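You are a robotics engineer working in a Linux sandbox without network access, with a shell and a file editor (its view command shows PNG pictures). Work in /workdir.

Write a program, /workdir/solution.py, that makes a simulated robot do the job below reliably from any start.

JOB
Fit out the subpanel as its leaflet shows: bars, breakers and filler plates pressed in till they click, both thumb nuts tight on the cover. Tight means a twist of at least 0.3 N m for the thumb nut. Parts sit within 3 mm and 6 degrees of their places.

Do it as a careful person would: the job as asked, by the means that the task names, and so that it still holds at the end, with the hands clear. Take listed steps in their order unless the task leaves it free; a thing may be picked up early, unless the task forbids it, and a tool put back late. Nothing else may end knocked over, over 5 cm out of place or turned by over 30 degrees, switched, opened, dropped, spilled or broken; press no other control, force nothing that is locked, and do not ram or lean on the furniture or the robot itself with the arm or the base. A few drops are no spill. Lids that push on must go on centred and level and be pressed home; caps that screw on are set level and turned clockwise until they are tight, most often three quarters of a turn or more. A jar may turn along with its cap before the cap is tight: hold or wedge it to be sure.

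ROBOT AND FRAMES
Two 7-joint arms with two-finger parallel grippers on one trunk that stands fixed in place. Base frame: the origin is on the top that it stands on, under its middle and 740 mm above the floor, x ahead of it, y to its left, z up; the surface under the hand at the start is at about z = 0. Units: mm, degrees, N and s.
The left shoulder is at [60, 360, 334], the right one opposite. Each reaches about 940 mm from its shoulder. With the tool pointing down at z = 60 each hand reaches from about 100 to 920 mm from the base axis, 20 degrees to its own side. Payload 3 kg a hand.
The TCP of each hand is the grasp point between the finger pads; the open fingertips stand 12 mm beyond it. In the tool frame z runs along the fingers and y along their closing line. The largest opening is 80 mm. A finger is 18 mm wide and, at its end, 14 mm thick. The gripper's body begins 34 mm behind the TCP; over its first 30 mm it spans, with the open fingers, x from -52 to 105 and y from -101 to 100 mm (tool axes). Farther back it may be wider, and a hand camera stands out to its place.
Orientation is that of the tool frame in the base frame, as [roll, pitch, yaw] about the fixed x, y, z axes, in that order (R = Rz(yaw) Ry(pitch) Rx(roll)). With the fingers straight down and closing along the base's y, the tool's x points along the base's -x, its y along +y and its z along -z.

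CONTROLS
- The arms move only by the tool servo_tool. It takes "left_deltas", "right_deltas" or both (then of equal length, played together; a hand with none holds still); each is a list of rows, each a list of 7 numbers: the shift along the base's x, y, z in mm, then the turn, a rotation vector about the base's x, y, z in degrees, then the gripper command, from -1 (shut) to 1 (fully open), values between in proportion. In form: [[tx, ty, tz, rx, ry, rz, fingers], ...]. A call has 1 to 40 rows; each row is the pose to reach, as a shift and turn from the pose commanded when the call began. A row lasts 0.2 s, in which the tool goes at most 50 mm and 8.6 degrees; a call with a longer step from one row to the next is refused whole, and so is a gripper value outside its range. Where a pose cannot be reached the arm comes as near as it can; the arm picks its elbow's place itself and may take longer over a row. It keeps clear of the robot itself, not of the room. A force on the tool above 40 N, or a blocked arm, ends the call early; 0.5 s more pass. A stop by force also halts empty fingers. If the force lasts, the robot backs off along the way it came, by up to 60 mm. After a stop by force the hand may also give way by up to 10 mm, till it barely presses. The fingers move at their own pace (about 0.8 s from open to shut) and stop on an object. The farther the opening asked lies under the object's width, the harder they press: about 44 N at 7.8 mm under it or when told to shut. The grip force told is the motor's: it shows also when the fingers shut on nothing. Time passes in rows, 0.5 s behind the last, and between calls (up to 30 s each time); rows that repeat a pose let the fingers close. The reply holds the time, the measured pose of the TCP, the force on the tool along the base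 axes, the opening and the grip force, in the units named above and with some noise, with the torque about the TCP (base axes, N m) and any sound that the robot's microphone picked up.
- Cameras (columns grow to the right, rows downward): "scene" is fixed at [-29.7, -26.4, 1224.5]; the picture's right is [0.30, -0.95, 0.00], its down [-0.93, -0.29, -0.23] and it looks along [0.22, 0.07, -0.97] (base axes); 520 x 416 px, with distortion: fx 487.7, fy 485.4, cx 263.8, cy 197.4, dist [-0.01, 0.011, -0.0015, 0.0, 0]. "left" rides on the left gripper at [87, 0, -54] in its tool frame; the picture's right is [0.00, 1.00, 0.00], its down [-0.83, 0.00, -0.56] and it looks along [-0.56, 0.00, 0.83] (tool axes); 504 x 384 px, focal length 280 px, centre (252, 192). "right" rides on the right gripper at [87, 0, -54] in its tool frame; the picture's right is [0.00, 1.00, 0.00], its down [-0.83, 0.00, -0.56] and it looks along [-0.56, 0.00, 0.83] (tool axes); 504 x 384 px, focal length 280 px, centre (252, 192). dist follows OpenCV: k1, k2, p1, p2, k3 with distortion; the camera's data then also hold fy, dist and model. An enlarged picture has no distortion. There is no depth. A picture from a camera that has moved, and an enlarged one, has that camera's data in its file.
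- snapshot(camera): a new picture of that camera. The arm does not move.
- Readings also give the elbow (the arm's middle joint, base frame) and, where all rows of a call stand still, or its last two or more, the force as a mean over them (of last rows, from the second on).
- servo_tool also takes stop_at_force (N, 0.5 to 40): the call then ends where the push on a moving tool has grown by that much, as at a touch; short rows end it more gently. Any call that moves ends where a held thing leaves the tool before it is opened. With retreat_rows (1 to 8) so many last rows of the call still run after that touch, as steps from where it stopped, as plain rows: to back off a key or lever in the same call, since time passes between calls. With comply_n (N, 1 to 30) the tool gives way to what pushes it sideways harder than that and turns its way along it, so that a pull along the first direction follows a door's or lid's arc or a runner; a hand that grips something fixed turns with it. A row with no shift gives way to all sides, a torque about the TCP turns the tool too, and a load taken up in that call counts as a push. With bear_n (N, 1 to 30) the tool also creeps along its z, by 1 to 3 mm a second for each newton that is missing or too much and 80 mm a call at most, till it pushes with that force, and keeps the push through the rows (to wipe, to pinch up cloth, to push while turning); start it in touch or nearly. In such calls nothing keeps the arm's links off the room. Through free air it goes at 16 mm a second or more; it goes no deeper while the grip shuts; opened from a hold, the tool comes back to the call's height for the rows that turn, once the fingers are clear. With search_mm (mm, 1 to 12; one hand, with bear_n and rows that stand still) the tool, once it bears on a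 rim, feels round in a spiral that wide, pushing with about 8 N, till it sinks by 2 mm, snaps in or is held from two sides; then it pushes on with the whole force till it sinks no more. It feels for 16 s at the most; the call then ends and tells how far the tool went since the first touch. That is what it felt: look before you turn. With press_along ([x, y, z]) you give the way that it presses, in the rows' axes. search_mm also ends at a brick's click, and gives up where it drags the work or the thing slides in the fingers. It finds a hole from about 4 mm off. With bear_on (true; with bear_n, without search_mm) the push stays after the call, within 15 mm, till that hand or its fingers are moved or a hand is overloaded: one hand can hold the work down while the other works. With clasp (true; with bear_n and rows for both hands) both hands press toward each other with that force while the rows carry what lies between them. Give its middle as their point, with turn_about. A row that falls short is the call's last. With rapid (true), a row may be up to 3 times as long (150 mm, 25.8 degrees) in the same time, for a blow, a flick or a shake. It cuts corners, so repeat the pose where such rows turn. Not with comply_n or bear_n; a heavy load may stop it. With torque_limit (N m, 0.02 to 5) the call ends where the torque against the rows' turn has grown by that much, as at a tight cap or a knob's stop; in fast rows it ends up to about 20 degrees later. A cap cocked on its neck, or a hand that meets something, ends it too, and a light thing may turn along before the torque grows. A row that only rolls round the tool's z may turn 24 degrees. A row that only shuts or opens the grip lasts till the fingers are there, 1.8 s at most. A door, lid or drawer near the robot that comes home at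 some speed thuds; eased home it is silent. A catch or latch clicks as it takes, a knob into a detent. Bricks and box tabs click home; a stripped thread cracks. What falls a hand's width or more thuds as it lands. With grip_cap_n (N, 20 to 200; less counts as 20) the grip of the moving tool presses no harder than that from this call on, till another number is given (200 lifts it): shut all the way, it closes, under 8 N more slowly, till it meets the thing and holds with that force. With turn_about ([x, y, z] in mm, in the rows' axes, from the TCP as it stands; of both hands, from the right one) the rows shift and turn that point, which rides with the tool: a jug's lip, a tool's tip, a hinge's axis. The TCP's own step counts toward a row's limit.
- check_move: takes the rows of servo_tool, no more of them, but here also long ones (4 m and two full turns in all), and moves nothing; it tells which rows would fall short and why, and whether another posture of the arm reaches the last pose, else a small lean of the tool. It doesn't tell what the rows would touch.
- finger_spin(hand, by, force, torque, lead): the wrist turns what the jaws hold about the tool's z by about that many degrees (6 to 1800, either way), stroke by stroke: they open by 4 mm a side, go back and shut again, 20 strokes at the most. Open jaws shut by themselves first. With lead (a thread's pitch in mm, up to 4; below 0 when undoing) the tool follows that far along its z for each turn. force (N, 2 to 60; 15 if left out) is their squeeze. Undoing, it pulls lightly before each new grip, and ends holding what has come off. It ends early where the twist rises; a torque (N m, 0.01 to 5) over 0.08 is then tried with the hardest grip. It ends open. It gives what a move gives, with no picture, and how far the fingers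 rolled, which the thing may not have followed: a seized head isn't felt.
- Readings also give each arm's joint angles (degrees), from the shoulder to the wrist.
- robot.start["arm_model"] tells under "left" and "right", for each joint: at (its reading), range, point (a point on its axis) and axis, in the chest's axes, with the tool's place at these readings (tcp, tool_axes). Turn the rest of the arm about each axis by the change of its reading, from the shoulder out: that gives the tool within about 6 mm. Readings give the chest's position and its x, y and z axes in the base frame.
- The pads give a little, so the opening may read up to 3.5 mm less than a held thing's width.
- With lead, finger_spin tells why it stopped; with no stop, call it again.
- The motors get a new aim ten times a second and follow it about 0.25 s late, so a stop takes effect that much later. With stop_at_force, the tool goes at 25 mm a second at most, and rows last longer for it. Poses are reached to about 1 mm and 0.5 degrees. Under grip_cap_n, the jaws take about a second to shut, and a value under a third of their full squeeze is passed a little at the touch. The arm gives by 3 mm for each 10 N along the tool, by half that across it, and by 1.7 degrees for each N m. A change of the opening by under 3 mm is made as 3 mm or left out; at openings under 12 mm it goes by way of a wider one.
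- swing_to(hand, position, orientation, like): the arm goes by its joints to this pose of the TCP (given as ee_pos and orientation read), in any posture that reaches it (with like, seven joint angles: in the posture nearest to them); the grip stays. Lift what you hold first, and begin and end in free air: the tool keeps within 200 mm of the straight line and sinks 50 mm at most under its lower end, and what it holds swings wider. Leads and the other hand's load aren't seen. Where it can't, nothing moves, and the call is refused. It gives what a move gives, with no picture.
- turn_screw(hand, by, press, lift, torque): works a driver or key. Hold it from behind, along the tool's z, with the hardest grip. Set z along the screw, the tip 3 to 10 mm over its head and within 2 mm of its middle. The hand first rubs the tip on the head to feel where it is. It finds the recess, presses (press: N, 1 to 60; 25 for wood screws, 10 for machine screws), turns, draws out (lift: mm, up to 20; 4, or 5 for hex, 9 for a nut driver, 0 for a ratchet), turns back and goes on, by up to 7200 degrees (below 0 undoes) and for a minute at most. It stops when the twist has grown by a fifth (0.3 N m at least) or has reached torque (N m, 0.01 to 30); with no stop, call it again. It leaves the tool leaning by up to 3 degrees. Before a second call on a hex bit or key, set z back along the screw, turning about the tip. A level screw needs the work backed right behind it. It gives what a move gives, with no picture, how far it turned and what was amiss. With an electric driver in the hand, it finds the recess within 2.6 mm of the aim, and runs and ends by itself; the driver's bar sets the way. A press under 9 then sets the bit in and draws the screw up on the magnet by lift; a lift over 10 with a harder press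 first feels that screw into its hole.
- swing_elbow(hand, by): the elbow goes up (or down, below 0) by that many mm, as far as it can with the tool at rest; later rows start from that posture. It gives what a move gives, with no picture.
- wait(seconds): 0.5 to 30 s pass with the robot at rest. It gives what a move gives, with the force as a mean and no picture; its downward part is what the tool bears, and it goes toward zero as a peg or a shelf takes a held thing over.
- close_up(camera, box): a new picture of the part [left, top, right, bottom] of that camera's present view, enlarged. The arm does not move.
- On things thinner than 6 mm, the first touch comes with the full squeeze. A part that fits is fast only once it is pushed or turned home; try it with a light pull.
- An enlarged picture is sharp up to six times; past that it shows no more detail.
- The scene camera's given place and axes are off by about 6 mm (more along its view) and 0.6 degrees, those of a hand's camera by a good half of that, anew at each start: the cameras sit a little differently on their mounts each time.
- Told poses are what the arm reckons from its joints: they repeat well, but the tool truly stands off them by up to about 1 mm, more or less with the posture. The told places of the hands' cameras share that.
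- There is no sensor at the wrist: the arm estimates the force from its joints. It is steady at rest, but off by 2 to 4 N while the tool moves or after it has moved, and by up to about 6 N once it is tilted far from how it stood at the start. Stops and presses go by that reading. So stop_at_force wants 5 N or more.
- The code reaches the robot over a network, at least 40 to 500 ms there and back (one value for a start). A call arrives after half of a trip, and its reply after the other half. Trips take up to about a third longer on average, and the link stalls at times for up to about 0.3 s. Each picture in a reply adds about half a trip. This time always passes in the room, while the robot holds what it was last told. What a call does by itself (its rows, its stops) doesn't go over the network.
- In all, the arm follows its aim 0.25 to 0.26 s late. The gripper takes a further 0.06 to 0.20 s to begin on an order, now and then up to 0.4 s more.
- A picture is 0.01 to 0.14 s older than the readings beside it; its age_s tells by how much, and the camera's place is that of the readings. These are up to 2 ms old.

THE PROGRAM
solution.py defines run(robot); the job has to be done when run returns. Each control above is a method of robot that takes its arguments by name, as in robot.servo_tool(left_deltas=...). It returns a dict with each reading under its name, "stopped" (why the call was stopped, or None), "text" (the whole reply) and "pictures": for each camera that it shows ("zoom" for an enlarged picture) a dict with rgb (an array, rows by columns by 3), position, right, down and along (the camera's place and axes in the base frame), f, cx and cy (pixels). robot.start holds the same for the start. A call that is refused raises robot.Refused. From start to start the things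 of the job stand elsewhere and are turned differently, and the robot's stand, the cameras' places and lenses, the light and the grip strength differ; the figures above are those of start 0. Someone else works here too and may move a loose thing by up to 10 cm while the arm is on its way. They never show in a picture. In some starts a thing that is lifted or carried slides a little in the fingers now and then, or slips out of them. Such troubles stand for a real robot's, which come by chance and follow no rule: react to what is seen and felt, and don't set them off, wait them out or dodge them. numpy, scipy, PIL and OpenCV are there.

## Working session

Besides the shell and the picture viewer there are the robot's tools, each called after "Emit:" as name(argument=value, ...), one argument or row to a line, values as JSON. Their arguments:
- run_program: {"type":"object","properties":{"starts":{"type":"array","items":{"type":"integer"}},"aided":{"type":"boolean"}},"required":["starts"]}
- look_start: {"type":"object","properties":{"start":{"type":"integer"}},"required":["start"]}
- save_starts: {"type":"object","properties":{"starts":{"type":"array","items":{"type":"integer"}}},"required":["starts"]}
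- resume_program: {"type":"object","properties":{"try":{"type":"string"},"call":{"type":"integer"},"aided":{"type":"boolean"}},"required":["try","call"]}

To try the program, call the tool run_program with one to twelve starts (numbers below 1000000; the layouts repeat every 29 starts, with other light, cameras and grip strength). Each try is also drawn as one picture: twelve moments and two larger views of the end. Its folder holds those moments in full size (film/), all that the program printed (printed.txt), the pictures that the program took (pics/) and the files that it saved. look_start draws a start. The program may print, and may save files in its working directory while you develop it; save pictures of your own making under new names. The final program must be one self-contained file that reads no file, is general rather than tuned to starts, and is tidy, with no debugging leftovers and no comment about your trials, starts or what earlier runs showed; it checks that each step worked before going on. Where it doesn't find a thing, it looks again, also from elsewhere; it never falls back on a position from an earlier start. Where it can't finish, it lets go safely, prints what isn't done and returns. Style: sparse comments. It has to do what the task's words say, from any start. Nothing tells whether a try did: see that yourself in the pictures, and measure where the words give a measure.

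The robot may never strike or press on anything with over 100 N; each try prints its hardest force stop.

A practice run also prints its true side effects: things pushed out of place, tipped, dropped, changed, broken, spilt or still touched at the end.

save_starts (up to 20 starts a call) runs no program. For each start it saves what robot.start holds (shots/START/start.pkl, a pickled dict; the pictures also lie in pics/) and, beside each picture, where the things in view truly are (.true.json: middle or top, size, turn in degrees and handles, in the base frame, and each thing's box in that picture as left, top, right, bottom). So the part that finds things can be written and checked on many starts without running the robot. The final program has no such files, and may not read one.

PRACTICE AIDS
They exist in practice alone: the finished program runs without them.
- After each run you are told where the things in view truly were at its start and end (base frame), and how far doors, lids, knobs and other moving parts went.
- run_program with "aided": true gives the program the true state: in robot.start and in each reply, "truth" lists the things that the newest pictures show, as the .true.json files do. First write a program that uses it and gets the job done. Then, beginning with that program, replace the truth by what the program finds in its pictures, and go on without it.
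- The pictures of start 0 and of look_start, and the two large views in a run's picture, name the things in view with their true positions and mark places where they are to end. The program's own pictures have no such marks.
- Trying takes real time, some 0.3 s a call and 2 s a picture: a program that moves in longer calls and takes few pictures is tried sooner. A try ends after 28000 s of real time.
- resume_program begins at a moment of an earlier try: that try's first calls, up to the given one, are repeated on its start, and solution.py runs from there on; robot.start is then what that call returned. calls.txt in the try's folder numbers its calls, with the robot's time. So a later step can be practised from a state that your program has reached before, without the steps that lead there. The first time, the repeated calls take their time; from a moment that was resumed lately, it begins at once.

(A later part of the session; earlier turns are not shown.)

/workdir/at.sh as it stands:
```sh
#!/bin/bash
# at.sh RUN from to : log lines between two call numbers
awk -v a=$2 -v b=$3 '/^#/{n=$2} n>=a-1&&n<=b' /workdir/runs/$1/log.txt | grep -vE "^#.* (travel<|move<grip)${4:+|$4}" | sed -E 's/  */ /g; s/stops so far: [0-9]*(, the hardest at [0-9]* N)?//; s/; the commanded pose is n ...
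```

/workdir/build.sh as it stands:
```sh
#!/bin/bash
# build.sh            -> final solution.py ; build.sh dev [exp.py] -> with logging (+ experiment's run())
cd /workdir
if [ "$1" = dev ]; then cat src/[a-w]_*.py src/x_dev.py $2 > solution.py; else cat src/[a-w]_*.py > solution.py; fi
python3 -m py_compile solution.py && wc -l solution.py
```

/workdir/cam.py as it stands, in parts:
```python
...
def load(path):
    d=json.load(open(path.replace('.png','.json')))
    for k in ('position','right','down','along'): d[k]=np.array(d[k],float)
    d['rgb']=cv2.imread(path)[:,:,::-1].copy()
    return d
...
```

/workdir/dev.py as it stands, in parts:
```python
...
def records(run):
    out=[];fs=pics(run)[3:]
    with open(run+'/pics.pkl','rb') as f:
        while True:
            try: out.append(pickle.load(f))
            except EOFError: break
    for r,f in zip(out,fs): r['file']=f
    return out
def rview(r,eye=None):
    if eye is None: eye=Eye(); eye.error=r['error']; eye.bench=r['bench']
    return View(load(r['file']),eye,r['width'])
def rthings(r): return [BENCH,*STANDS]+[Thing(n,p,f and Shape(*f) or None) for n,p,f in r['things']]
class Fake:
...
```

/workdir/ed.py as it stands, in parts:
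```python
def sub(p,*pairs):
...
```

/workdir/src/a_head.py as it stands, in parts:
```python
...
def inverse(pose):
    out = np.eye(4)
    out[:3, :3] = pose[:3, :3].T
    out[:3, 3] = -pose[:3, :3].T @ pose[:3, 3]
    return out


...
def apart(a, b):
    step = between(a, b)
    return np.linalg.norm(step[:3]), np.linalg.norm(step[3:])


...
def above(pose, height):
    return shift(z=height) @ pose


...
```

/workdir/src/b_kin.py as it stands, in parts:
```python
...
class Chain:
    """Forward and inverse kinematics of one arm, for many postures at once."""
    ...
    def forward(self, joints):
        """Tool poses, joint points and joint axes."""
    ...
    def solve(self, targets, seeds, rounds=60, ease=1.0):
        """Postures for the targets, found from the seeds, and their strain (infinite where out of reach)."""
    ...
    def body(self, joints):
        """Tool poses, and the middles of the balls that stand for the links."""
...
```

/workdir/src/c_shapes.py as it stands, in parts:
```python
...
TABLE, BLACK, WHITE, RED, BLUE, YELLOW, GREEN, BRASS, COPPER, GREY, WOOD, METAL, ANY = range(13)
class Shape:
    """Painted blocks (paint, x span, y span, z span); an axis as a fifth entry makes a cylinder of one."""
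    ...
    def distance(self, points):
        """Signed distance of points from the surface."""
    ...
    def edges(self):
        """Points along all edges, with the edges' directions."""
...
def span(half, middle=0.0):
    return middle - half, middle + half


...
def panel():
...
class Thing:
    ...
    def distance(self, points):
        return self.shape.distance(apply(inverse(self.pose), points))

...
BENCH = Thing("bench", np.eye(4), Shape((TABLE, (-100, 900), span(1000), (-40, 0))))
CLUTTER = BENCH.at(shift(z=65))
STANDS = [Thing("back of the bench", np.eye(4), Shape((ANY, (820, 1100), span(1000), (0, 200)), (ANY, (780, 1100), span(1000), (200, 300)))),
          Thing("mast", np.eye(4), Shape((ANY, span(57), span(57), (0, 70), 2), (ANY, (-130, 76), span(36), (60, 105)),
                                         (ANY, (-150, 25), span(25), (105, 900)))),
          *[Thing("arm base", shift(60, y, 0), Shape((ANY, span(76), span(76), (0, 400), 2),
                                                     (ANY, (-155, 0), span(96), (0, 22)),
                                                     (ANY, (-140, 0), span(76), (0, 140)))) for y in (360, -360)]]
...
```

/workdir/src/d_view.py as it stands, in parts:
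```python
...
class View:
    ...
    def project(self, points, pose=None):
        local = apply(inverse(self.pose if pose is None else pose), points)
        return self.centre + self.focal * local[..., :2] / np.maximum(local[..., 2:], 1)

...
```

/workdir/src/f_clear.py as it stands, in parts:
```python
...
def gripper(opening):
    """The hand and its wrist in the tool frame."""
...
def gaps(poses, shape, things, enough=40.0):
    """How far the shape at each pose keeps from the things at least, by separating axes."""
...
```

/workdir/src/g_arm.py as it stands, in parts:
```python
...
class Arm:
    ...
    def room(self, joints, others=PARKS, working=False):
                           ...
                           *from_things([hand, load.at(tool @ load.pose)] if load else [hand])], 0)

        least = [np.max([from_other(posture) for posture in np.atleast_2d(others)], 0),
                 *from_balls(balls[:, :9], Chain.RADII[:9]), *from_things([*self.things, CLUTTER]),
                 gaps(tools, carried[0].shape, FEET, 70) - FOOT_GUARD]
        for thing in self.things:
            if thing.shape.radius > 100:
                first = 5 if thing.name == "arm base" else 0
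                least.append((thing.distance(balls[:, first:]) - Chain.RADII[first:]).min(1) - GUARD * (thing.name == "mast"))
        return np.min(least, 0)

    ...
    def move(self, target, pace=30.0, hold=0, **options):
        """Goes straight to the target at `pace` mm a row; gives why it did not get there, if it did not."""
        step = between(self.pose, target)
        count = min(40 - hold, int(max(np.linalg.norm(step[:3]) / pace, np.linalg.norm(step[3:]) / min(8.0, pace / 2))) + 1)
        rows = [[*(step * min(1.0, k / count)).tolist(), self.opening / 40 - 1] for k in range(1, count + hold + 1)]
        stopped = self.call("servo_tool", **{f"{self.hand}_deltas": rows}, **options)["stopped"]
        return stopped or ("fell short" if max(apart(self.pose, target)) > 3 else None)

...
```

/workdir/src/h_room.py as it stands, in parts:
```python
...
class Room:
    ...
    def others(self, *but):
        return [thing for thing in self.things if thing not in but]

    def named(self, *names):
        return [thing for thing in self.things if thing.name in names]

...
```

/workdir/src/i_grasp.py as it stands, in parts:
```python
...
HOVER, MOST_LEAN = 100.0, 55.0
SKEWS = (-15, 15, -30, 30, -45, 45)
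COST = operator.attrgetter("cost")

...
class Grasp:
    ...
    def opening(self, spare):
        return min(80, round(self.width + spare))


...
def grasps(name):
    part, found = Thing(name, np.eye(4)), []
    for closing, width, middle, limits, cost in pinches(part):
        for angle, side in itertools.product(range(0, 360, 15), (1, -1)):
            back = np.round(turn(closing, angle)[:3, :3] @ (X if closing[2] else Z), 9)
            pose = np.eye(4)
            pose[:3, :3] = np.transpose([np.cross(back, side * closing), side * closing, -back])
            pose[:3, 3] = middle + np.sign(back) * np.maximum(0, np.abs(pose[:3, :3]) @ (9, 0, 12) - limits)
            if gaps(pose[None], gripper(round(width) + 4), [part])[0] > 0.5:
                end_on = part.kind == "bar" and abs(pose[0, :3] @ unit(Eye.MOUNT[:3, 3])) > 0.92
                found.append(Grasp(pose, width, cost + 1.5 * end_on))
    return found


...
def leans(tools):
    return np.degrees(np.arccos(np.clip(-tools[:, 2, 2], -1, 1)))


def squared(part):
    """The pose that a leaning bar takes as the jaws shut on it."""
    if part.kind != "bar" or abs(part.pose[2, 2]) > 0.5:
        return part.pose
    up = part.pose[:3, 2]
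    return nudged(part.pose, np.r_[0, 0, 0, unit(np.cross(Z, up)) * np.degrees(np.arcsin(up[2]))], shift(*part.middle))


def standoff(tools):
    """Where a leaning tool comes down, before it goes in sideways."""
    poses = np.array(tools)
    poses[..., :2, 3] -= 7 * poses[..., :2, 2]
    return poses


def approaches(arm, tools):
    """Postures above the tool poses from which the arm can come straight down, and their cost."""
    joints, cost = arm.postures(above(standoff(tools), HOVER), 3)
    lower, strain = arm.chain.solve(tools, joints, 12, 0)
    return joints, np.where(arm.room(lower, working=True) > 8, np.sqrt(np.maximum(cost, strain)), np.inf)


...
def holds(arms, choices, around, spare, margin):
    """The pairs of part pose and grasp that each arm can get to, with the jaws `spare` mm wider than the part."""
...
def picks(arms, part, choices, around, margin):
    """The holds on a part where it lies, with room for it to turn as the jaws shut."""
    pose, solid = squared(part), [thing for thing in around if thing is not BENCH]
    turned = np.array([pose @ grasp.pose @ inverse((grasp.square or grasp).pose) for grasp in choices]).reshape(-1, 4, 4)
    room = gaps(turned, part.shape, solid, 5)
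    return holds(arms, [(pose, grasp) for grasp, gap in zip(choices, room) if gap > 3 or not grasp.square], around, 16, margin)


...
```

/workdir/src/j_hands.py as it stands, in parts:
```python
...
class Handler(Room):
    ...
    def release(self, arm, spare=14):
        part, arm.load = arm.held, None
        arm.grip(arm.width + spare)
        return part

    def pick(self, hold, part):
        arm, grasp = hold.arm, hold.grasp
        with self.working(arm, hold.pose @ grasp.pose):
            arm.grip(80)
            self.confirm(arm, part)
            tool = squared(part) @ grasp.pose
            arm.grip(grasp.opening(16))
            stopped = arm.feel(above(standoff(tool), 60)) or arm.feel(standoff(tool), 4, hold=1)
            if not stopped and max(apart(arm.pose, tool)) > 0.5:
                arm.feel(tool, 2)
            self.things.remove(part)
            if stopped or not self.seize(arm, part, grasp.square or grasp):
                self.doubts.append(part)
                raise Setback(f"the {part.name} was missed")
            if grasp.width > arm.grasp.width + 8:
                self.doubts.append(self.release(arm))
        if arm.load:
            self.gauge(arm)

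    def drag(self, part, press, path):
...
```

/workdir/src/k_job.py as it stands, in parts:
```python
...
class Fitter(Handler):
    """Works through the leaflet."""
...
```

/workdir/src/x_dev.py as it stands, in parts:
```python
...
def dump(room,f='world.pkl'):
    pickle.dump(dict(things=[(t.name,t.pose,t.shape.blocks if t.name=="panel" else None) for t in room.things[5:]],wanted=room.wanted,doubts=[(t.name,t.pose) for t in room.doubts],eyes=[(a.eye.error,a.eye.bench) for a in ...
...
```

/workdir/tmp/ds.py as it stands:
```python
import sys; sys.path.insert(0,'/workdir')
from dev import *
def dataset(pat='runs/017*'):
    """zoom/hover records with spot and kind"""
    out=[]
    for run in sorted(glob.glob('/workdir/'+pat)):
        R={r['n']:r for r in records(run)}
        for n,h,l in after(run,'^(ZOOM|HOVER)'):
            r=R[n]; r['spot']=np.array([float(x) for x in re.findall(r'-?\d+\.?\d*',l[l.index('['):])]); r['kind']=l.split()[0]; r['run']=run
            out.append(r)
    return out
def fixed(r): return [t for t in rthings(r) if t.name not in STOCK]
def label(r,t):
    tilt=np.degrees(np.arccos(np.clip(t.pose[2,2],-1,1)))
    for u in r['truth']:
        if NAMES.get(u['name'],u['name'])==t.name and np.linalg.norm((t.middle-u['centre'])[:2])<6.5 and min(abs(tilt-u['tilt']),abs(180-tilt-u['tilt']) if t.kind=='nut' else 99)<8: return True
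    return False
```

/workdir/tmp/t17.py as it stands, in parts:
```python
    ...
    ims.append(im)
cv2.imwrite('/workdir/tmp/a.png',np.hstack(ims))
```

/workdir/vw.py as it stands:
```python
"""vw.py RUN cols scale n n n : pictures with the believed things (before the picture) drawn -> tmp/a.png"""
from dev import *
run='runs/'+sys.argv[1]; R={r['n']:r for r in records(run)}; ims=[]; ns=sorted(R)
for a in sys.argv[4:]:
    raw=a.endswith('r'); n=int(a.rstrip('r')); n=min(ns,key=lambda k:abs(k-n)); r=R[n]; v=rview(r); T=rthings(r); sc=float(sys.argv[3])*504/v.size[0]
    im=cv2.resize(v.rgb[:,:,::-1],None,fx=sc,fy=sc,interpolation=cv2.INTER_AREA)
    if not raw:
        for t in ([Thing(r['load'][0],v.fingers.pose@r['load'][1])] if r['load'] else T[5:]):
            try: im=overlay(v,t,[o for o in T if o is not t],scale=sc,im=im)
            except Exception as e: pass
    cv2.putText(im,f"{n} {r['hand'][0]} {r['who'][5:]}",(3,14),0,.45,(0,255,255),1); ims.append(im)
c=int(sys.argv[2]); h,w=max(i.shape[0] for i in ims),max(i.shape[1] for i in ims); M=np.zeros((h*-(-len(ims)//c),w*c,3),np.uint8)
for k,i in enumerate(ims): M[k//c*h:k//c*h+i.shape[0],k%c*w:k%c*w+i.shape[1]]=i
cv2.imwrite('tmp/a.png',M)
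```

```bash
cd /workdir && export OMP_NUM_THREADS=1; cat > tmp/n2.py <<'E'
from ds import *
out=[]
for run in sorted(glob.glob('/workdir/runs/030*')+glob.glob('/workdir/runs/028*')):
    for r in records(run):
        if not os.path.exists(r['file'][:-4]+'.json'): continue
        j=json.load(open(r['file'][:-4]+'.json'))
        pos=np.array(j['position']);loc=np.array([j['right'],j['down'],j['along']])@(np.array([50,0,70])-pos)
        if loc[2]<60: continue
        f=j.get('f',j.get('focal'));px=np.array([j['cx'],j['cy']])+f*loc[:2]/loc[2]
        if (px>50).all() and (px<(454,334)).all() and pos[2]<260: out.append((f/loc[2],run,r,pos.round(),px))
out.sort(key=lambda o:-o[0]); sel=[]
for o in out:
    if all(np.linalg.norm(o[3]-s[3])>70 for s in sel): sel.append(o)
pickle.dump(sel[:6],open('/workdir/tmp/mastviews.pkl','wb'))
E
cat > tmp/n3.py <<'E'
from ds import *
sel=pickle.load(open('/workdir/tmp/mastviews.pkl','rb')); ims=[]
for s,run,r,pos,px in sel:
    v=rview(r); im=np.ascontiguousarray(v.rgb[:,:,::-1]); 
    for p in v.project(STANDS[1].shape.edges[0]):
        if np.abs(p).max()<2000: cv2.circle(im,tuple(int(x) for x in p),0,(0,255,0))
    cv2.putText(im,f'{run[-3:]} {r["n"]} {pos}',(3,14),0,.45,(0,255,255)); ims.append(cv2.resize(im,(504,384)))
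cv2.imwrite('/workdir/tmp/a.png',np.vstack([np.hstack(ims[:3]),np.hstack(ims[3:6])]))
E
cd tmp && python3 n2.py && python3 n3.py
```

```text
(no output)
```

View /workdir/tmp/a.png

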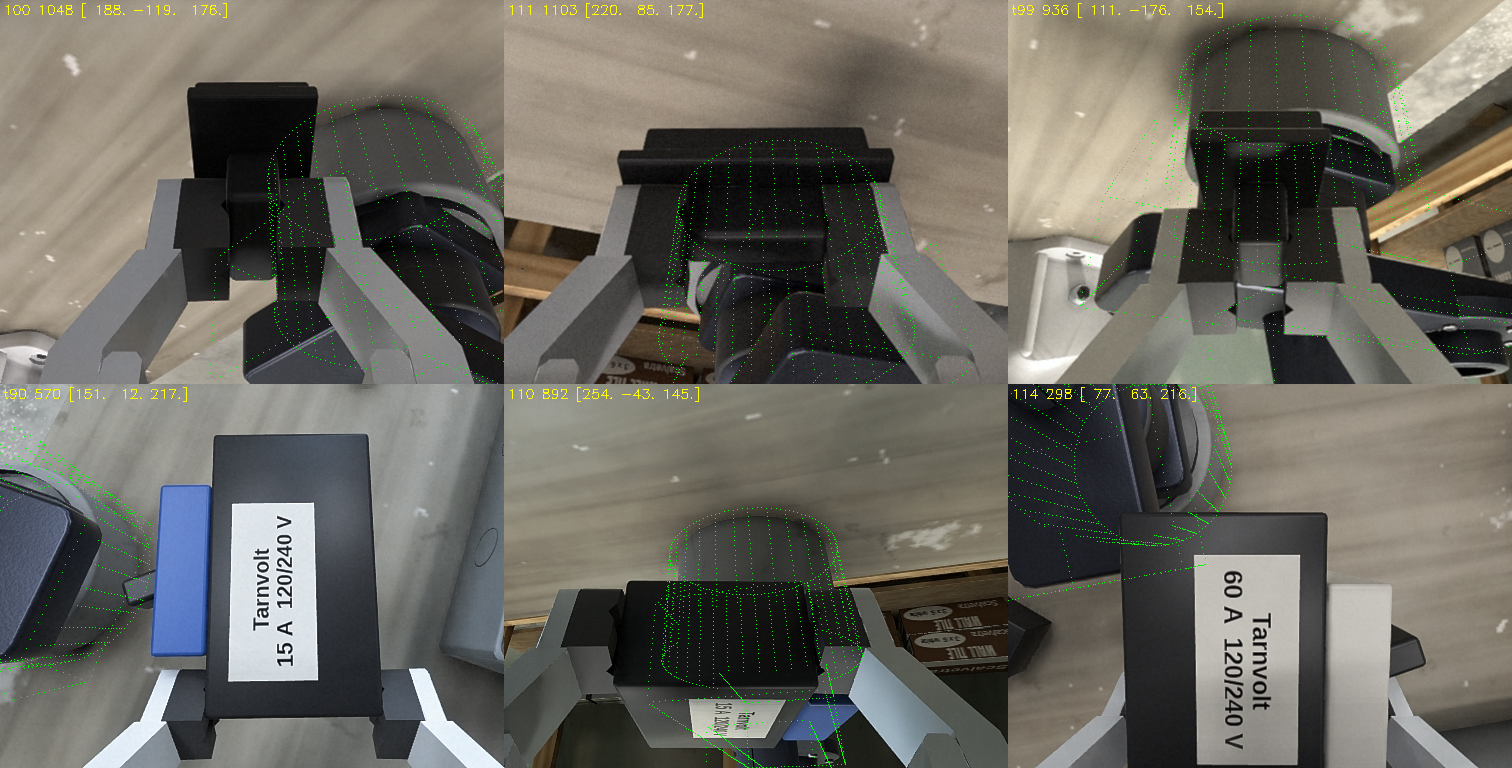

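```bash
cd /workdir && export OMP_NUM_THREADS=1; cat ed.py; python3 - <<'E'
from ed import sub
sub('i','''        for angle, side in itertools.product(range(0, 360, 15), (1, -1)):''','''        for angle, side in itertools.product((*range(0, 360, 15), *FLAT_LEANS * (part.kind == "plate")), (1, -1)):''',
'''SKEWS = (-15, 15, -30, 30, -45, 45)
''','''SKEWS, FLAT_LEANS = (-15, 15, -30, 30, -45, 45), (-53, 53)
''',
'''    """Where a leaning tool comes down, before it goes in sideways."""
    poses = np.array(tools)
    poses[..., :2, 3] -= 7 * poses[..., :2, 2]''','''    """Where a leaning tool comes down, before it goes in sideways; a flat one so reaches under an overhang."""
    poses = np.array(tools)
    poses[..., :2, 3] -= np.where(poses[..., 2, 2:3] > -0.64, 36, 7) * poses[..., :2, 2]''',
'''    """The holds on a part where it lies, with room for it to turn as the jaws shut."""
    pose, solid = squared(part), [thing for thing in around if thing is not BENCH]
    turned = np.array([pose @ grasp.pose @ inverse((grasp.square or grasp).pose) for grasp in choices]).reshape(-1, 4, 4)
    room = gaps(turned, part.shape, solid, 5)
    return holds(arms, [(pose, grasp) for grasp, gap in zip(choices, room) if gap > 3 or not grasp.square], around, 16, margin)''',
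'''    """The holds on a part where it lies, with room for it to turn as the jaws shut, and to be lifted."""
    pose, solid = squared(part), [thing for thing in around if thing is not BENCH]
    turned = np.array([pose @ grasp.pose @ inverse((grasp.square or grasp).pose) for grasp in choices]).reshape(-1, 4, 4)
    lifted = np.array([above(standoff(pose @ grasp.pose), 65) @ inverse(grasp.pose) for grasp in choices]).reshape(-1, 4, 4)
    free = (gaps(turned, part.shape, solid, 5) > [3 if grasp.square else -np.inf for grasp in choices]) & (gaps(lifted, part.shape, [MAST]) > -3)
    return holds(arms, [(pose, grasp) for grasp in itertools.compress(choices, free)], around, 16, margin)''')
sub('c','''STANDS = [Thing("back of the bench", np.eye(4), Shape((ANY, (820, 1100), span(1000), (0, 200)), (ANY, (780, 1100), span(1000), (200, 300)))),
          Thing("mast", np.eye(4), Shape((ANY, span(57), span(57), (0, 70), 2), (ANY, (-130, 76), span(36), (60, 105)),
                                         (ANY, (-150, 25), span(25), (105, 900)))),
''','''MAST = Thing("mast", np.eye(4), Shape((ANY, span(57), span(57), (0, 70), 2), (ANY, (-130, 76), span(36), (60, 105)),
                                      (ANY, (-150, 25), span(25), (105, 900))))
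STANDS = [Thing("back of the bench", np.eye(4), Shape((ANY, (820, 1100), span(1000), (0, 200)), (ANY, (780, 1100), span(1000), (200, 300)))),
          MAST,
''')
sub('g','''(thing.name == "mast")''','''(thing is MAST)''')
sub('j','''                self.doubts.append(self.release(arm))
        if arm.load:''','''                self.doubts.append(self.release(arm))
            if apart(tool, standoff(tool))[0] > 10:
                arm.move(above(standoff(tool), 8), 5)
        if arm.load:''')
E
cat > tmp/n4.py <<'E'
from ds import *
w=pickle.load(open('/workdir/runs/030_start113/w922.pkl','rb')); room=Fitter(Fake(26))
room.things+=[Thing(n,p,f and Shape(*f) or None) for n,p,f in w['things']]; room.panel=room.named('panel')[0]
part=room.named('filler plate')[0]; print(room.panel.middle,part.middle)
for g in grasps(part.name):
    t=part.pose@g.pose
    if 25<leans(t[None])[0]<55 and t[0,2]<-0.2:
        path=np.array([t]+[above(standoff(t),r) for r in (0,25,55)])
        print(g.width,leans(t[None]),t[:3,0],[gaps(path,gripper(g.opening(16)),[o]).round(1) for o in (BENCH,MAST,room.panel)],[approaches(a,t[None])[1] for a in room.arms])
for h in picks(room.arms,part,grasps(part.name),room.others(part),2.5): print(h.cost,h.arm.hand,h.grasp.width,approaches(h.arm,(h.pose@h.grasp.pose)[None]))
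E
cd tmp; python3 n4.py
```

```text
def sub(p,*pairs):
    import glob
    p=glob.glob('/workdir/src/'+p+'_*.py')[0] if len(p)==1 else p
    s=open(p).read()
    for a,b in zip(pairs[::2],pairs[1::2]):
        if isinstance(a,tuple):
            assert s.count(a[0])==1,(p,a,s.count(a[0])); i=s.index(a[0]); j=s.index(a[1],i+1) if a[1] else len(s); s=s[:i]+b+s[j:]
        else:
            assert s.count(a)==1,(p,a,s.count(a)); s=s.replace(a,b)
    open(p,'w').write(s)
[325.59 199.54  43.64] [76.13 -9.26 11.  ]
28 [30.] [-0.86 -0.05  0.5 ] [array([11., 11., 36., 40.]), array([-13.5, -10. , -10. , -10. ]), array([40., 40., 40., 40.])] [array([inf]), array([inf])]
28 [30.] [ 0.86  0.05 -0.5 ] [array([11., 11., 36., 40.]), array([-19.5, -16. ,   0.7,  -7.6]), array([22.4, 18.9, 18.9, 33.9])] [array([0.72]), array([1.07])]
28 [45.] [-0.71 -0.04  0.71] [array([11., 11., 36., 40.]), array([ 7.1,  7.1,  3.6, -6.1]), array([36.5, 33. , 40. , 40. ])] [array([0.53]), array([0.5])]
28 [45.] [ 0.71  0.04 -0.71] [array([-15.9, -15.9,   9.1,  39.1]), array([-0.8,  4.2,  3.6, -6.1]), array([20.9, 16. , 16. , 16. ])] [array([0.62]), array([0.59])]
28 [53.] [-0.6  -0.04  0.8 ] [array([10.2, 10.2, 35.2, 40. ]), array([ 8.4, 27.2, 18.3, 17.6]), array([16.1, -1.2, 18.7, 35.7])] [array([0.51]), array([0.48])]
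28 [53.] [ 0.6   0.04 -0.8 ] [array([-31.2, -31.2,  -6.2,  23.8]), array([ 9.1, 37.3, 18.3, 17.6]), array([16.1, -1.2, 14.5, 14.5])] [array([0.6]), array([0.57])]
56 [30.] [-0.86 -0.05  0.5 ] [array([ 2.,  2., 27., 40.]), array([-11.5,  -9.5,  -8. ,  -8. ]), array([40., 40., 40., 40.])] [array([inf]), array([inf])]
56 [30.] [ 0.86  0.05 -0.5 ] [array([ 2.,  2., 27., 40.]), array([-17.5, -14.1,  -5. ,  -6.1]), array([20.4, 16.9, 16.9, 27.6])] [array([inf]), array([inf])]
56 [45.] [-0.71 -0.04  0.71] [array([ 2.,  2., 27., 40.]), array([-1.9, -1.9, 10.5, -4.7]), array([28.8, 25.3, 40. , 40. ])] [array([0.53]), array([0.5])]
56 [45.] [ 0.71  0.04 -0.71] [array([-24.9, -24.9,   0.1,  30.1]), array([ 1.2,  6.2,  8.7, -4.7]), array([18.9, 15.6, 15.6, 15.6])] [array([0.62]), array([0.59])]
56 [53.] [-0.6  -0.04  0.8 ] [array([ 1.2,  1.2, 26.2, 40. ]), array([ 0.5, 23.4, 26.4, 19.1]), array([ 7.7, -9.6, 10.4, 27.3])] [array([0.51]), array([0.47])]
56 [53.] [ 0.6   0.04 -0.8 ] [array([-40.2, -40.2, -15.2,  14.8]), array([11. , 39.7, 26.4, 19.1]), array([ 7.7, -9.6, 10.4, 14.4])] [array([inf]), array([inf])]
```

```bash
cd /workdir && export OMP_NUM_THREADS=1; python3 - <<'E'
from ed import sub
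sub('i','(-53, 53)','(-49, 49)','> -0.64, 36, 7)','> -0.68, 26, 7)')
E
cd tmp; python3 n4.py | grep -v "^56\|\[30\|\[45"; cd ..; ./at.sh 030_start104 322 338 | cut -c1-230; ./at.sh 030_start112 668 682 | cut -c1-230
```

```text
[325.59 199.54  43.64] [76.13 -9.26 11.  ]
28 [49.] [-0.65 -0.04  0.75] [array([11., 11., 36., 40.]), array([ 8. , 14.7, 13.5,  8.5]), array([26.5, 13.6, 32.5, 40. ])] [array([0.52]), array([0.49])]
28 [49.] [ 0.65  0.04 -0.75] [array([-23.6, -23.6,   1.4,  31.4]), array([ 4.2, 23.8, 13.5,  8.5]), array([22.3, 13.6, 14.9, 14.9])] [array([0.61]), array([0.58])]
3.3905804472155046 right 28 (array([[ 50.9 ,   7.25,  14.44, 148.67,  46.8 ,  62.  ,  25.21]]), array([0.49]))
3.421105580673962 left 28 (array([[ 51.29,   7.19,  14.63, 149.  ,  52.8 ,  59.29,  27.08]]), array([0.52]))
# 321 r move<dip<__exit__ 632.5 [272.3 -42.3 145.2] F [-1.3 1.5 -1.5] w 23.2 
>> put_in main breaker call 321 t 632.5
>> pick main breaker [376.89 -411.17 25.25] left 8.1 46 [0. 0. 59.85] [-0.71 -0. -0.71]
# 322 r swing<travel<park 635.6 [486.9 -140.2 472.1] F [0.5 1.3 -1.6] w 23.2 
# 323 r swing<travel<park 638.1 [381.1 -359.6 777.6] F [-0.5 1.6 -0.4] w 23.2 
# 325 l swing<travel<hover 641.7 [696.5 39. 575.3] F [-1.9 -1. 0. ] w 37.2 
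# 326 l swing<travel<hover 644.1 [360.8 -384.7 125.1] F [-1.5 -3.1 0.8] w 37.2 
# 329 l look<confirm<pick close_up
 locate 1.0s ['main breaker'] [376.89 -411.17 25.25] -> main breaker [377.65 -413.18 25.25] z [-0.5 0.87 -0. ] x [0. 0. 1.] 0.88
# 331 l move<feel<pick 652.1 [363. -386.9 84.7] F [0. -3.6 1.6] w 62.0 s10 
# 332 l move<feel<pick 654.5 [362.7 -387.6 57.8] F [-0.5 -2.8 0.4] w 62.0 s10 the left forearm leant on something, up to 26 N  stopped in row 9 (left hand): the arm was blocked
# 333 l move<dip<__exit__ 656.7 [362.8 -387.6 125.8] F [-2. -3.3 -2.4] w 62.0 
SETBACK 333 the main breaker was missed
>> take_stock [377.65 -413.18] ['main breaker']
# 334 l swing<travel<park 660.1 [696.8 38.2 576.4] F [-0.4 -2.4 -0.7] w 62.0 
# 335 l swing<travel<park 663.1 [381.5 359.4 777.9] F [1.1 -1.2 -1.1] w 62.0 
# 337 r swing<travel<face 667.6 [392.3 -413.3 249.7] F [-1.3 1.2 -1.9] w 23.2 
# 667 l swing<travel<park 1294.0 [379.9 360.4 777.6] F [2.4 -0.6 -0.6] w 53.6 
# 669 r swing<travel<hover 1297.7 [540.5 -286.8 176.3] F [-0.6 -1.9 0.5] w 79.6 
# 670 r swing<travel<hover 1300.2 [127.6 136.5 129.1] F [-1.6 -2.4 0.5] w 79.6 
# 673 r look<confirm<pick close_up
 locate 1.5s ['blue breaker'] [144.8 130.28 12.55] -> blue breaker [146.66 130.3 12.55] z [-0.95 0.31 -0. ] x [-0. -0. 1.] 0.8
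# 675 r move<feel<pick 1308.4 [127.6 136.4 88.5] F [-1.8 -3.3 1. ] w 61.6 s10
# 676 r move<feel<pick 1311.9 [128.4 135.9 36.7] F [-1.8 -0.6 2.8] w 61.6 s10  stopped in row 15 (right hand): the force on the tool passed its limit at 40 N 
# 677 r move<dip<__exit__ 1314.3 [128.7 135.5 129.3] F [-1.7 -0.5 -1. ] w 61.6 
SETBACK 677 the blue breaker was missed
>> take_stock [146.66 130.3 ] ['blue breaker']
# 678 r swing<travel<park 1316.6 [545.6 -297.3 187.8] F [-2. -0.8 0.7] w 61.6 
# 679 r swing<travel<park 1319.1 [333. -749.5 398.8] F [-2.4 -1.2 0.6] w 61.6 
# 681 l swing<travel<face 1323.0 [156.8 119.7 249.7] F [1.9 -1.5 0. ] w 53.6 
```

```bash
cd /workdir && export OMP_NUM_THREADS=1; python3 vw.py 030_start112 3 1 673 683r 684; grep -n "^# 68[0-9]\|locate" runs/030_start112/log.txt | sed -n '/# 681/,/# 689/p' | cut -c1-200; ./at.sh 030_start112 684 700 | cut -c1-200;  cat > tmp/n5.py <<'E'
from ds import *
for run,n,k in (('030_start104',329,0),('030_start112',673,1)):
    r={r['n']:r for r in records('/workdir/runs/'+run)}[n]; room=Fitter(Fake(int(run[9:]))); T=rthings(r); arm=room.arms[k]
    tool=arm.chain.forward(r['joints'])[0]; low=above(tool,-67 if k==0 else -92); j=arm.chain.solve(low,r['joints'],20,0)[0]
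    print(j, low[0,:3,3]); tools,balls=arm.chain.body(j); print(balls[0].round())
    for t in T:
        d=t.distance(balls[0])-Chain.RADII; g=gaps(tools,gripper(62),[t])
        if (d[5:].min()<50 or g[0]<30): print(t.name,t.middle,d[5:].round(),g)
    print([(t['name'],t['centre']) for t in r['truth']])
E
cd tmp; python3 n5.py
```

```text
894:# 681 l swing<travel<face 1323.0 [156.8 119.7 249.7] F [ 1.9 -1.5  0. ] w 53.6  stops so far: 1, the hardest at 40 N
895:# 682 l travel<face<face 1324.1 [156.7 119.7 249.5] F [ 1.7 -1.5  0.2] w 53.6 {'seconds': 0.5} stops so far: 1, the hardest at 40 N
896:# 683 l look<take_stock<g snapshot
897:# 684 l look<take_stock<g close_up
898:   locate 1.1s ['blue breaker'] [130.47 134.84  15.  ] -> blue breaker [145.22 130.37  12.55] z [-0.95  0.31 -0.  ] x [-0. -0.  1.] 0.85
900:# 685 l swing<travel<park 1329.5 [380.3 360.6 777.3] F [ 2.3 -0.3 -1.6] w 53.6  stops so far: 1, the hardest at 40 N
901:# 686 l travel<park<travel 1330.6 [380.4 360.1 777. ] F [ 2.2  0.  -1.7] w 53.6 {'seconds': 0.5} stops so far: 1, the hardest at 40 N
902:# 687 r swing<travel<hover 1333.2 [ 540.6 -286.   175. ] F [-0.6 -2.4 -0.3] w 61.6  stops so far: 1, the hardest at 40 N
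903:# 688 r swing<travel<hover 1335.7 [127.5 136.2 129.3] F [-1.9 -0.9  1.6] w 61.6  stops so far: 1, the hardest at 40 N
904:# 689 r travel<hover<working 1336.8 [127.5 136.1 129.3] F [-1.9 -1.1  1.5] w 61.6 {'seconds': 0.5} stops so far: 1, the hardest at 40 N
# 683 l look<take_stock<g snapshot
# 684 l look<take_stock<g close_up
 locate 1.1s ['blue breaker'] [130.47 134.84 15. ] -> blue breaker [145.22 130.37 12.55] z [-0.95 0.31 -0. ] x [-0. -0. 1.] 0.85
>> pick blue breaker [145.22 130.37 12.55] right 18.05 46 [16.5 0. 54. ] [-1. -0. -0.]
# 685 l swing<travel<park 1329.5 [380.3 360.6 777.3] F [2.3 -0.3 -1.6] w 53.6 
# 687 r swing<travel<hover 1333.2 [540.6 -286. 175. ] F [-0.6 -2.4 -0.3] w 61.6 
# 688 r swing<travel<hover 1335.7 [127.5 136.2 129.3] F [-1.9 -0.9 1.6] w 61.6 
# 691 r look<confirm<pick close_up
 locate 1.5s ['blue breaker'] [145.22 130.37 12.55] -> blue breaker [146.92 130.45 12.55] z [-0.95 0.31 -0. ] x [-0. -0. 1.] 0.79
# 693 r move<feel<pick 1343.7 [128.7 136.8 88.7] F [-0.9 -1.3 1.3] w 61.6 s10 
# 694 r move<feel<pick 1347.5 [128.2 136.3 29. ] F [-1.9 -0.4 2. ] w 61.6 s10 
# 696 r move<dip<__exit__ 1352.5 [127.2 135.8 129.4] F [-2.4 -0.6 -2.2] w 45.4 
# 697 r look<gauge<gauge close_up
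 gauge 2.1s True 0.64 0.91 [17.42 0.13 53.11] [-1. 0. -0.02]
>> set_down [442.75 -209.88 12.5 ] [0.5 0.87 0. ]
# 698 r swing<travel<hover 1359.2 [320.8 55.2 160.5] F [-2.6 -1.8 -0.5] w 45.4 
# 699 r swing<travel<hover 1361.3 [469.5 -164.1 129.9] F [-2.6 -0.3 0.1] w 45.4 
[[  74.     61.85  -16.88   76.94  -64.14   -6.56 -101.01]] [ 360.81 -384.95   58.3 ]
[[   2.  344.  334.]
 [ 118.  377.  334.]
 [  87.  266.  386.]
 [ 106.  199.  423.]
 [ 125.  132.  461.]
 [ 126.   43.  401.]
 [ 214.   83.  426.]
 [ 208.  -29.  426.]
 [ 251.  -81.  357.]
 [ 289. -126.  297.]
 [ 348. -191.  286.]
 [ 390. -239.  241.]
 [ 354. -204.  192.]]
mast [-37.   0. 450.] [ 41. 136. 121. 171. 221. 311. 340. 279.] [40.]
main breaker [ 376.89 -411.17   25.25] [540. 557. 479. 385. 304. 254. 179. 169.] [7.45]
[('subpanel cover', [344.0, 430.0, 23.0]), ('white neutral bar', [273.0, 66.0, 42.0]), ('green ground bar', [273.0, -66.0, 42.0]), ('white main breaker', [378.0, -413.0, 25.0]), ('red breaker', [143.0, -82.0, 12.0]), ('blue breaker', [484.0, -204.0, 12.0]), ('blue breaker', [526.0, -325.0, 12.0]), ('yellow breaker', [227.0, -485.0, 12.0]), ('red breaker', [216.0, -363.0, 12.0]), ('blue breaker', [132.0, -210.0, 12.0]), ('filler plate', [253.0, -231.0, 11.0]), ('filler plate', [369.0, -316.0, 11.0]), ('thumb nut', [455.0, 182.0, 9.0]), ('thumb nut', [455.0, -106.0, 9.0])]
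[[ 25.12  43.58  51.31 130.17 -62.62  37.29 -37.93]] [125.61 136.1   37.04]
[[  85. -415.  334.]
 [  34. -306.  334.]
 [ 129. -328.  414.]
 [ 178. -305.  471.]
 [ 227. -282.  528.]
 [ 302. -210.  500.]
 [ 225. -177.  554.]
 [ 287.  -99.  504.]
 [ 254.  -51.  428.]
 [ 226.   -9.  360.]
 [ 156.   -5.  305.]
 [ 118.   25.  244.]
 [ 176.   64.  244.]]
bench [400.   0. -20.] [438. 492. 442. 366. 298. 255. 186. 186.] [24.9]
mast [-37.   0. 450.] [271. 189. 210. 169. 139.  81.  35.  97.] [6.67]
panel [324.87 200.23  42.18] [429. 467. 385. 301. 233. 209. 159. 134.] [23.65]
blue breaker [144.8  130.28  12.55] [513. 531. 465. 372. 291. 244. 173. 162.] [1.51]
[('subpanel cover', [335.0, 601.0, 29.0]), ('white neutral bar', [273.0, 266.0, 42.0]), ('green ground bar', [273.0, 134.0, 42.0]), ('white main breaker', [353.0, 302.0, 51.0]), ('red breaker', [353.0, 263.0, 51.0]), ('blue breaker', [146.0, 130.0, 12.0]), ('blue breaker', [353.0, 213.0, 51.0]), ('yellow breaker', [353.0, 187.0, 51.0]), ('red breaker', [353.0, 162.0, 51.0]), ('blue breaker', [353.0, 238.0, 51.0]), ('filler plate', [122.0, -220.0, 11.0]), ('thumb nut', [509.0, 148.0, 9.0]), ('thumb nut', [492.0, 215.0, 9.0])]
```

View /workdir/tmp/a.png

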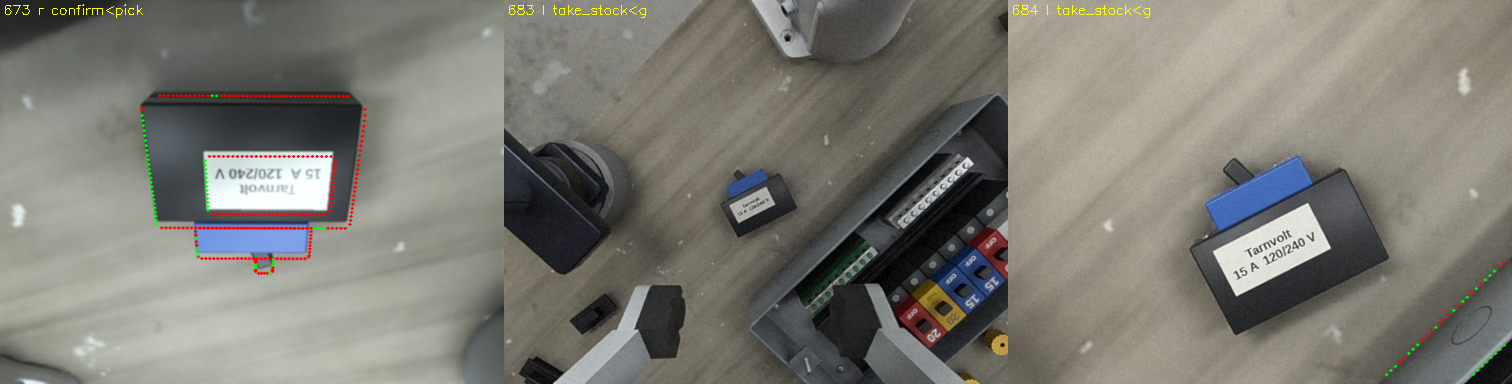

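```bash
cd /workdir && export OMP_NUM_THREADS=1; python3 - <<'E'
from ed import sub
sub('i','(Y, 46, (0, 0, 54), (deep, 9, 9), cost)','(Y, 46, (0, 0, 55), (deep, 9, 10), cost)')
E
grep -h "leant" runs/0[23]*/log.txt | cut -c1-260 | head; grep -l "leant" runs/0[23]*/log.txt; sed -n '330,334p' runs/030_start104/calls.txt | cut -c1-300; python3 vw.py 030_start104 3 1 339r 108r 116r; python3 -c "
import cv2,numpy as np
a=cv2.imread('/workdir/tmp/a.png');b=cv2.imread('/workdir/runs/030_start104/pics/000_scene.png');b=cv2.resize(b,None,fx=1.5,fy=1.5)
M=np.zeros((a.shape[0]+b.shape[0],a.shape[1],3),np.uint8);M[:384]=a;M[384:,:b.shape[1]]=b;cv2.imwrite('/workdir/tmp/a.png',M)"
```

```text
# 295 l move<feel<pick 651.3 [614.  403.1 100. ] F [-0.8  1.9  3.7] w 62.1 {'stop_at_force': 10.0} the left forearm leant on something, up to 38 N hardest press of base, trunk or arm so far: 32 N stops so far: 1 stopped in row 8 (left hand): the arm was blocke
# 307 l move<feel<pick 674.8 [615.6 401.5 100.4] F [1.1 1.4 3.5] w 62.1 {'stop_at_force': 10.0} the left forearm leant on something, up to 44 N hardest press of base, trunk or arm so far: 42 N stops so far: 2 stopped in row 8 (left hand): the arm was blocked (
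# 318 l move<feel<pick 695.8 [614.7 402.9  99.6] F [1.2 0.2 2.4] w 62.1 {'stop_at_force': 10.0} the left forearm leant on something, up to 45 N hardest press of base, trunk or arm so far: 44 N stops so far: 3 stopped in row 8 (left hand): the arm was blocked; 
# 332 l move<feel<pick 654.5 [ 362.7 -387.6   57.8] F [-0.5 -2.8  0.4] w 62.0 {'stop_at_force': 10.0} the left forearm leant on something, up to 26 N stops so far: 3, the hardest at 40 N stopped in row 9 (left hand): the arm was blocked; the commanded pose is 
runs/028_start97/log.txt
runs/030_start104/log.txt
330 649.5 s servo_tool
331 652.1 s servo_tool
332 654.5 s servo_tool
333 656.7 s servo_tool
334 660.1 s swing_to
```

View /workdir/tmp/a.png

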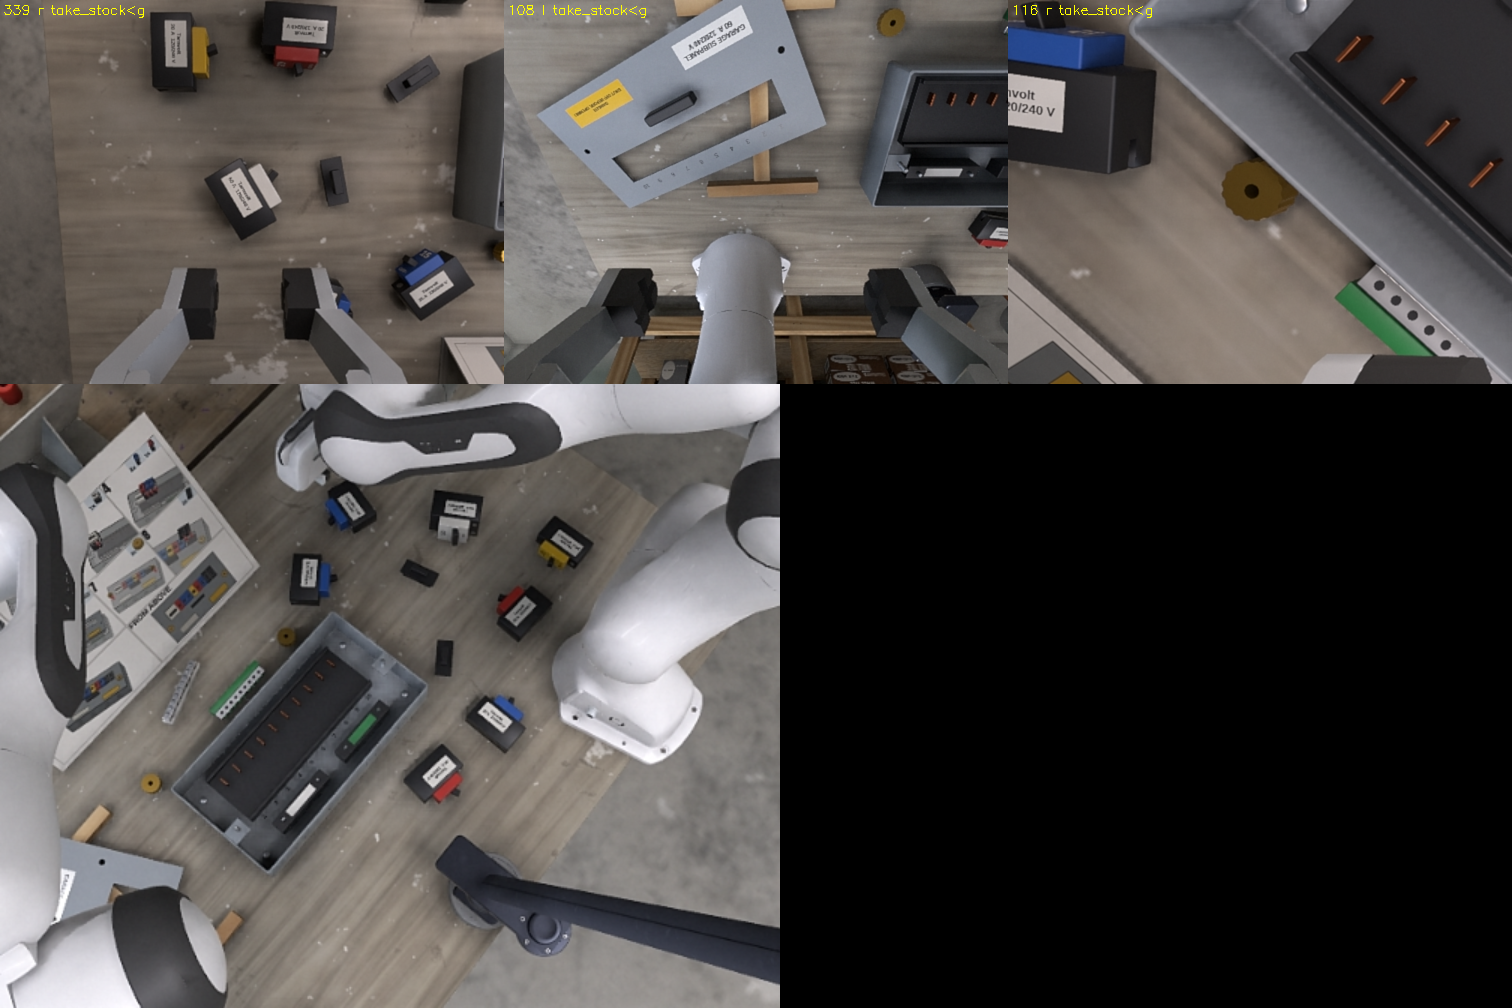

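```bash
cd /workdir && export OMP_NUM_THREADS=1; cat > tmp/e14.py <<'E'
def _run(robot):
    s=robot.start
    print({k:s[k] for k in ('left_ee_pos','left_joint angles','left_elbow','right_joint angles')})
    robot.snapshot(camera='scene'); robot.snapshot(camera='right')
    for k in range(4):
        r=robot.servo_tool(left_deltas=[[0,0,8,0,0,0,0.55],[0,0,16,0,0,0,0.55]]); print(r['left_ee_pos'],r['left_joint angles'],r['left_elbow'])
E
./build.sh dev tmp/e14.py
```

```text
2124 solution.py
```

Emit:
resume_program(
  try="030_start104",
  call=332,
  aided=true,
)

```text
start 104: the program ran to its end; ended at 660 s after 6 calls; force stops 2, the hardest at 40 N; side effects: none; picture: runs/031_start104/film.png
truly, at the start (base frame, mm): subpanel cover middle [344.0, 430.0, 23.0], turned 116.0 degrees; white neutral bar middle [518.0, 55.0, 12.0], turned -71.0 degrees; green ground bar middle [455.0, 1.0, 7.0], turned -89.0 degrees; white main breaker middle [378.0, -413.0, 25.0], turned 139.0 degrees; red breaker middle [143.0, -82.0, 12.0], turned -168.0 degrees; blue breaker middle [484.0, -204.0, 12.0], turned -124.0 degrees; blue breaker middle [526.0, -325.0, 12.0], turned 92.0 degrees; yellow breaker middle [227.0, -485.0, 12.0], turned 109.0 degrees; red breaker middle [216.0, -363.0, 12.0], turned 15.0 degrees; blue breaker middle [132.0, -210.0, 12.0], turned -72.0 degrees; filler plate middle [253.0, -231.0, 11.0], turned 34.0 degrees; filler plate middle [369.0, -316.0, 11.0], turned 102.0 degrees; thumb nut middle [455.0, 182.0, 9.0], turned 73.0 degrees; thumb nut middle [455.0, -106.0, 9.0], turned -154.0 degrees; subpanel leaflet middle [664.0, 40.0, 133.0], turned -90.0 degrees; manifold leaflet middle [886.0, 30.0, 133.0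], turned 90.0 degrees
truly, at the end (base frame, mm): subpanel cover middle [344.0, 430.0, 23.0], turned 116.0 degrees; white neutral bar middle [273.0, 66.0, 42.0], turned -90.0 degrees; green ground bar middle [273.0, -66.0, 42.0], turned 90.0 degrees; white main breaker middle [378.0, -413.0, 25.0], turned 139.0 degrees; red breaker middle [143.0, -82.0, 12.0], turned -168.0 degrees; blue breaker middle [484.0, -204.0, 12.0], turned -124.0 degrees; blue breaker middle [526.0, -325.0, 12.0], turned 92.0 degrees; yellow breaker middle [227.0, -485.0, 12.0], turned 109.0 degrees; red breaker middle [216.0, -363.0, 12.0], turned 15.0 degrees; blue breaker middle [132.0, -210.0, 12.0], turned -72.0 degrees; filler plate middle [253.0, -231.0, 11.0], turned 34.0 degrees; thumb nut middle [455.0, 182.0, 9.0], turned 73.0 degrees; thumb nut middle [455.0, -106.0, 9.0], turned -154.0 degrees
{'left_ee_pos': [362.7, -387.5, 57.7], 'left_joint angles': [71.3, 62.0, -13.1, 76.3, -63.2, -5.4, -105.3], 'left_elbow': [179.0, 66.0, 411.9], 'right_joint angles': [0.0, -34.9, 0.1, 89.9, -0.1, 100.0, 0.1]}
[362.6, -387.3, 74.0] [70.1, 59.4, -11.1, 78.2, -63.4, -4.3, -107.0] [181.9, 71.0, 424.9]
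[363.0, -387.7, 90.2] [68.7, 57.1, -8.8, 79.8, -63.3, -3.0, -108.9] [184.0, 76.0, 437.0]
[363.0, -387.3, 106.4] [67.2, 54.8, -6.5, 81.4, -63.0, -1.7, -110.9] [187.1, 82.1, 449.2]
[362.7, -387.2, 121.9] [65.8, 52.7, -4.3, 82.9, -62.5, -0.4, -112.9] [189.0, 87.8, 460.0]
```

```bash
cd /workdir && ls runs/031_start104/pics | tail -5; python3 -c "
import cv2,numpy as np,glob
f=sorted(glob.glob('/workdir/runs/031_start104/pics/*scene.png'))[-1]
a=cv2.resize(cv2.imread(f),None,fx=1.6,fy=1.6)
g=sorted(glob.glob('/workdir/runs/031_start104/film/*.png'));print(g)
b=cv2.imread(g[-2]);b=cv2.resize(b,(int(b.shape[1]*a.shape[0]/b.shape[0]),a.shape[0]))
cv2.imwrite('/workdir/tmp/a.png',np.hstack([a,b]))"
```

```text
378_scene.json
378_scene.png
379_right.json
379_right.png
['/workdir/runs/031_start104/film/00_0s.png', '/workdir/runs/031_start104/film/01_28s.png', '/workdir/runs/031_start104/film/02_62s.png', '/workdir/runs/031_start104/film/03_90s.png', '/workdir/runs/031_start104/film/04_129s.png', '/workdir/runs/031_start104/film/05_180s.png', '/workdir/runs/031_start104/film/06_228s.png', '/workdir/runs/031_start104/film/07_288s.png', '/workdir/runs/031_start104/film/08_360s.png', '/workdir/runs/031_start104/film/09_472s.png', '/workdir/runs/031_start104/film/10_589s.png', '/workdir/runs/031_start104/film/11_660s.png']
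```

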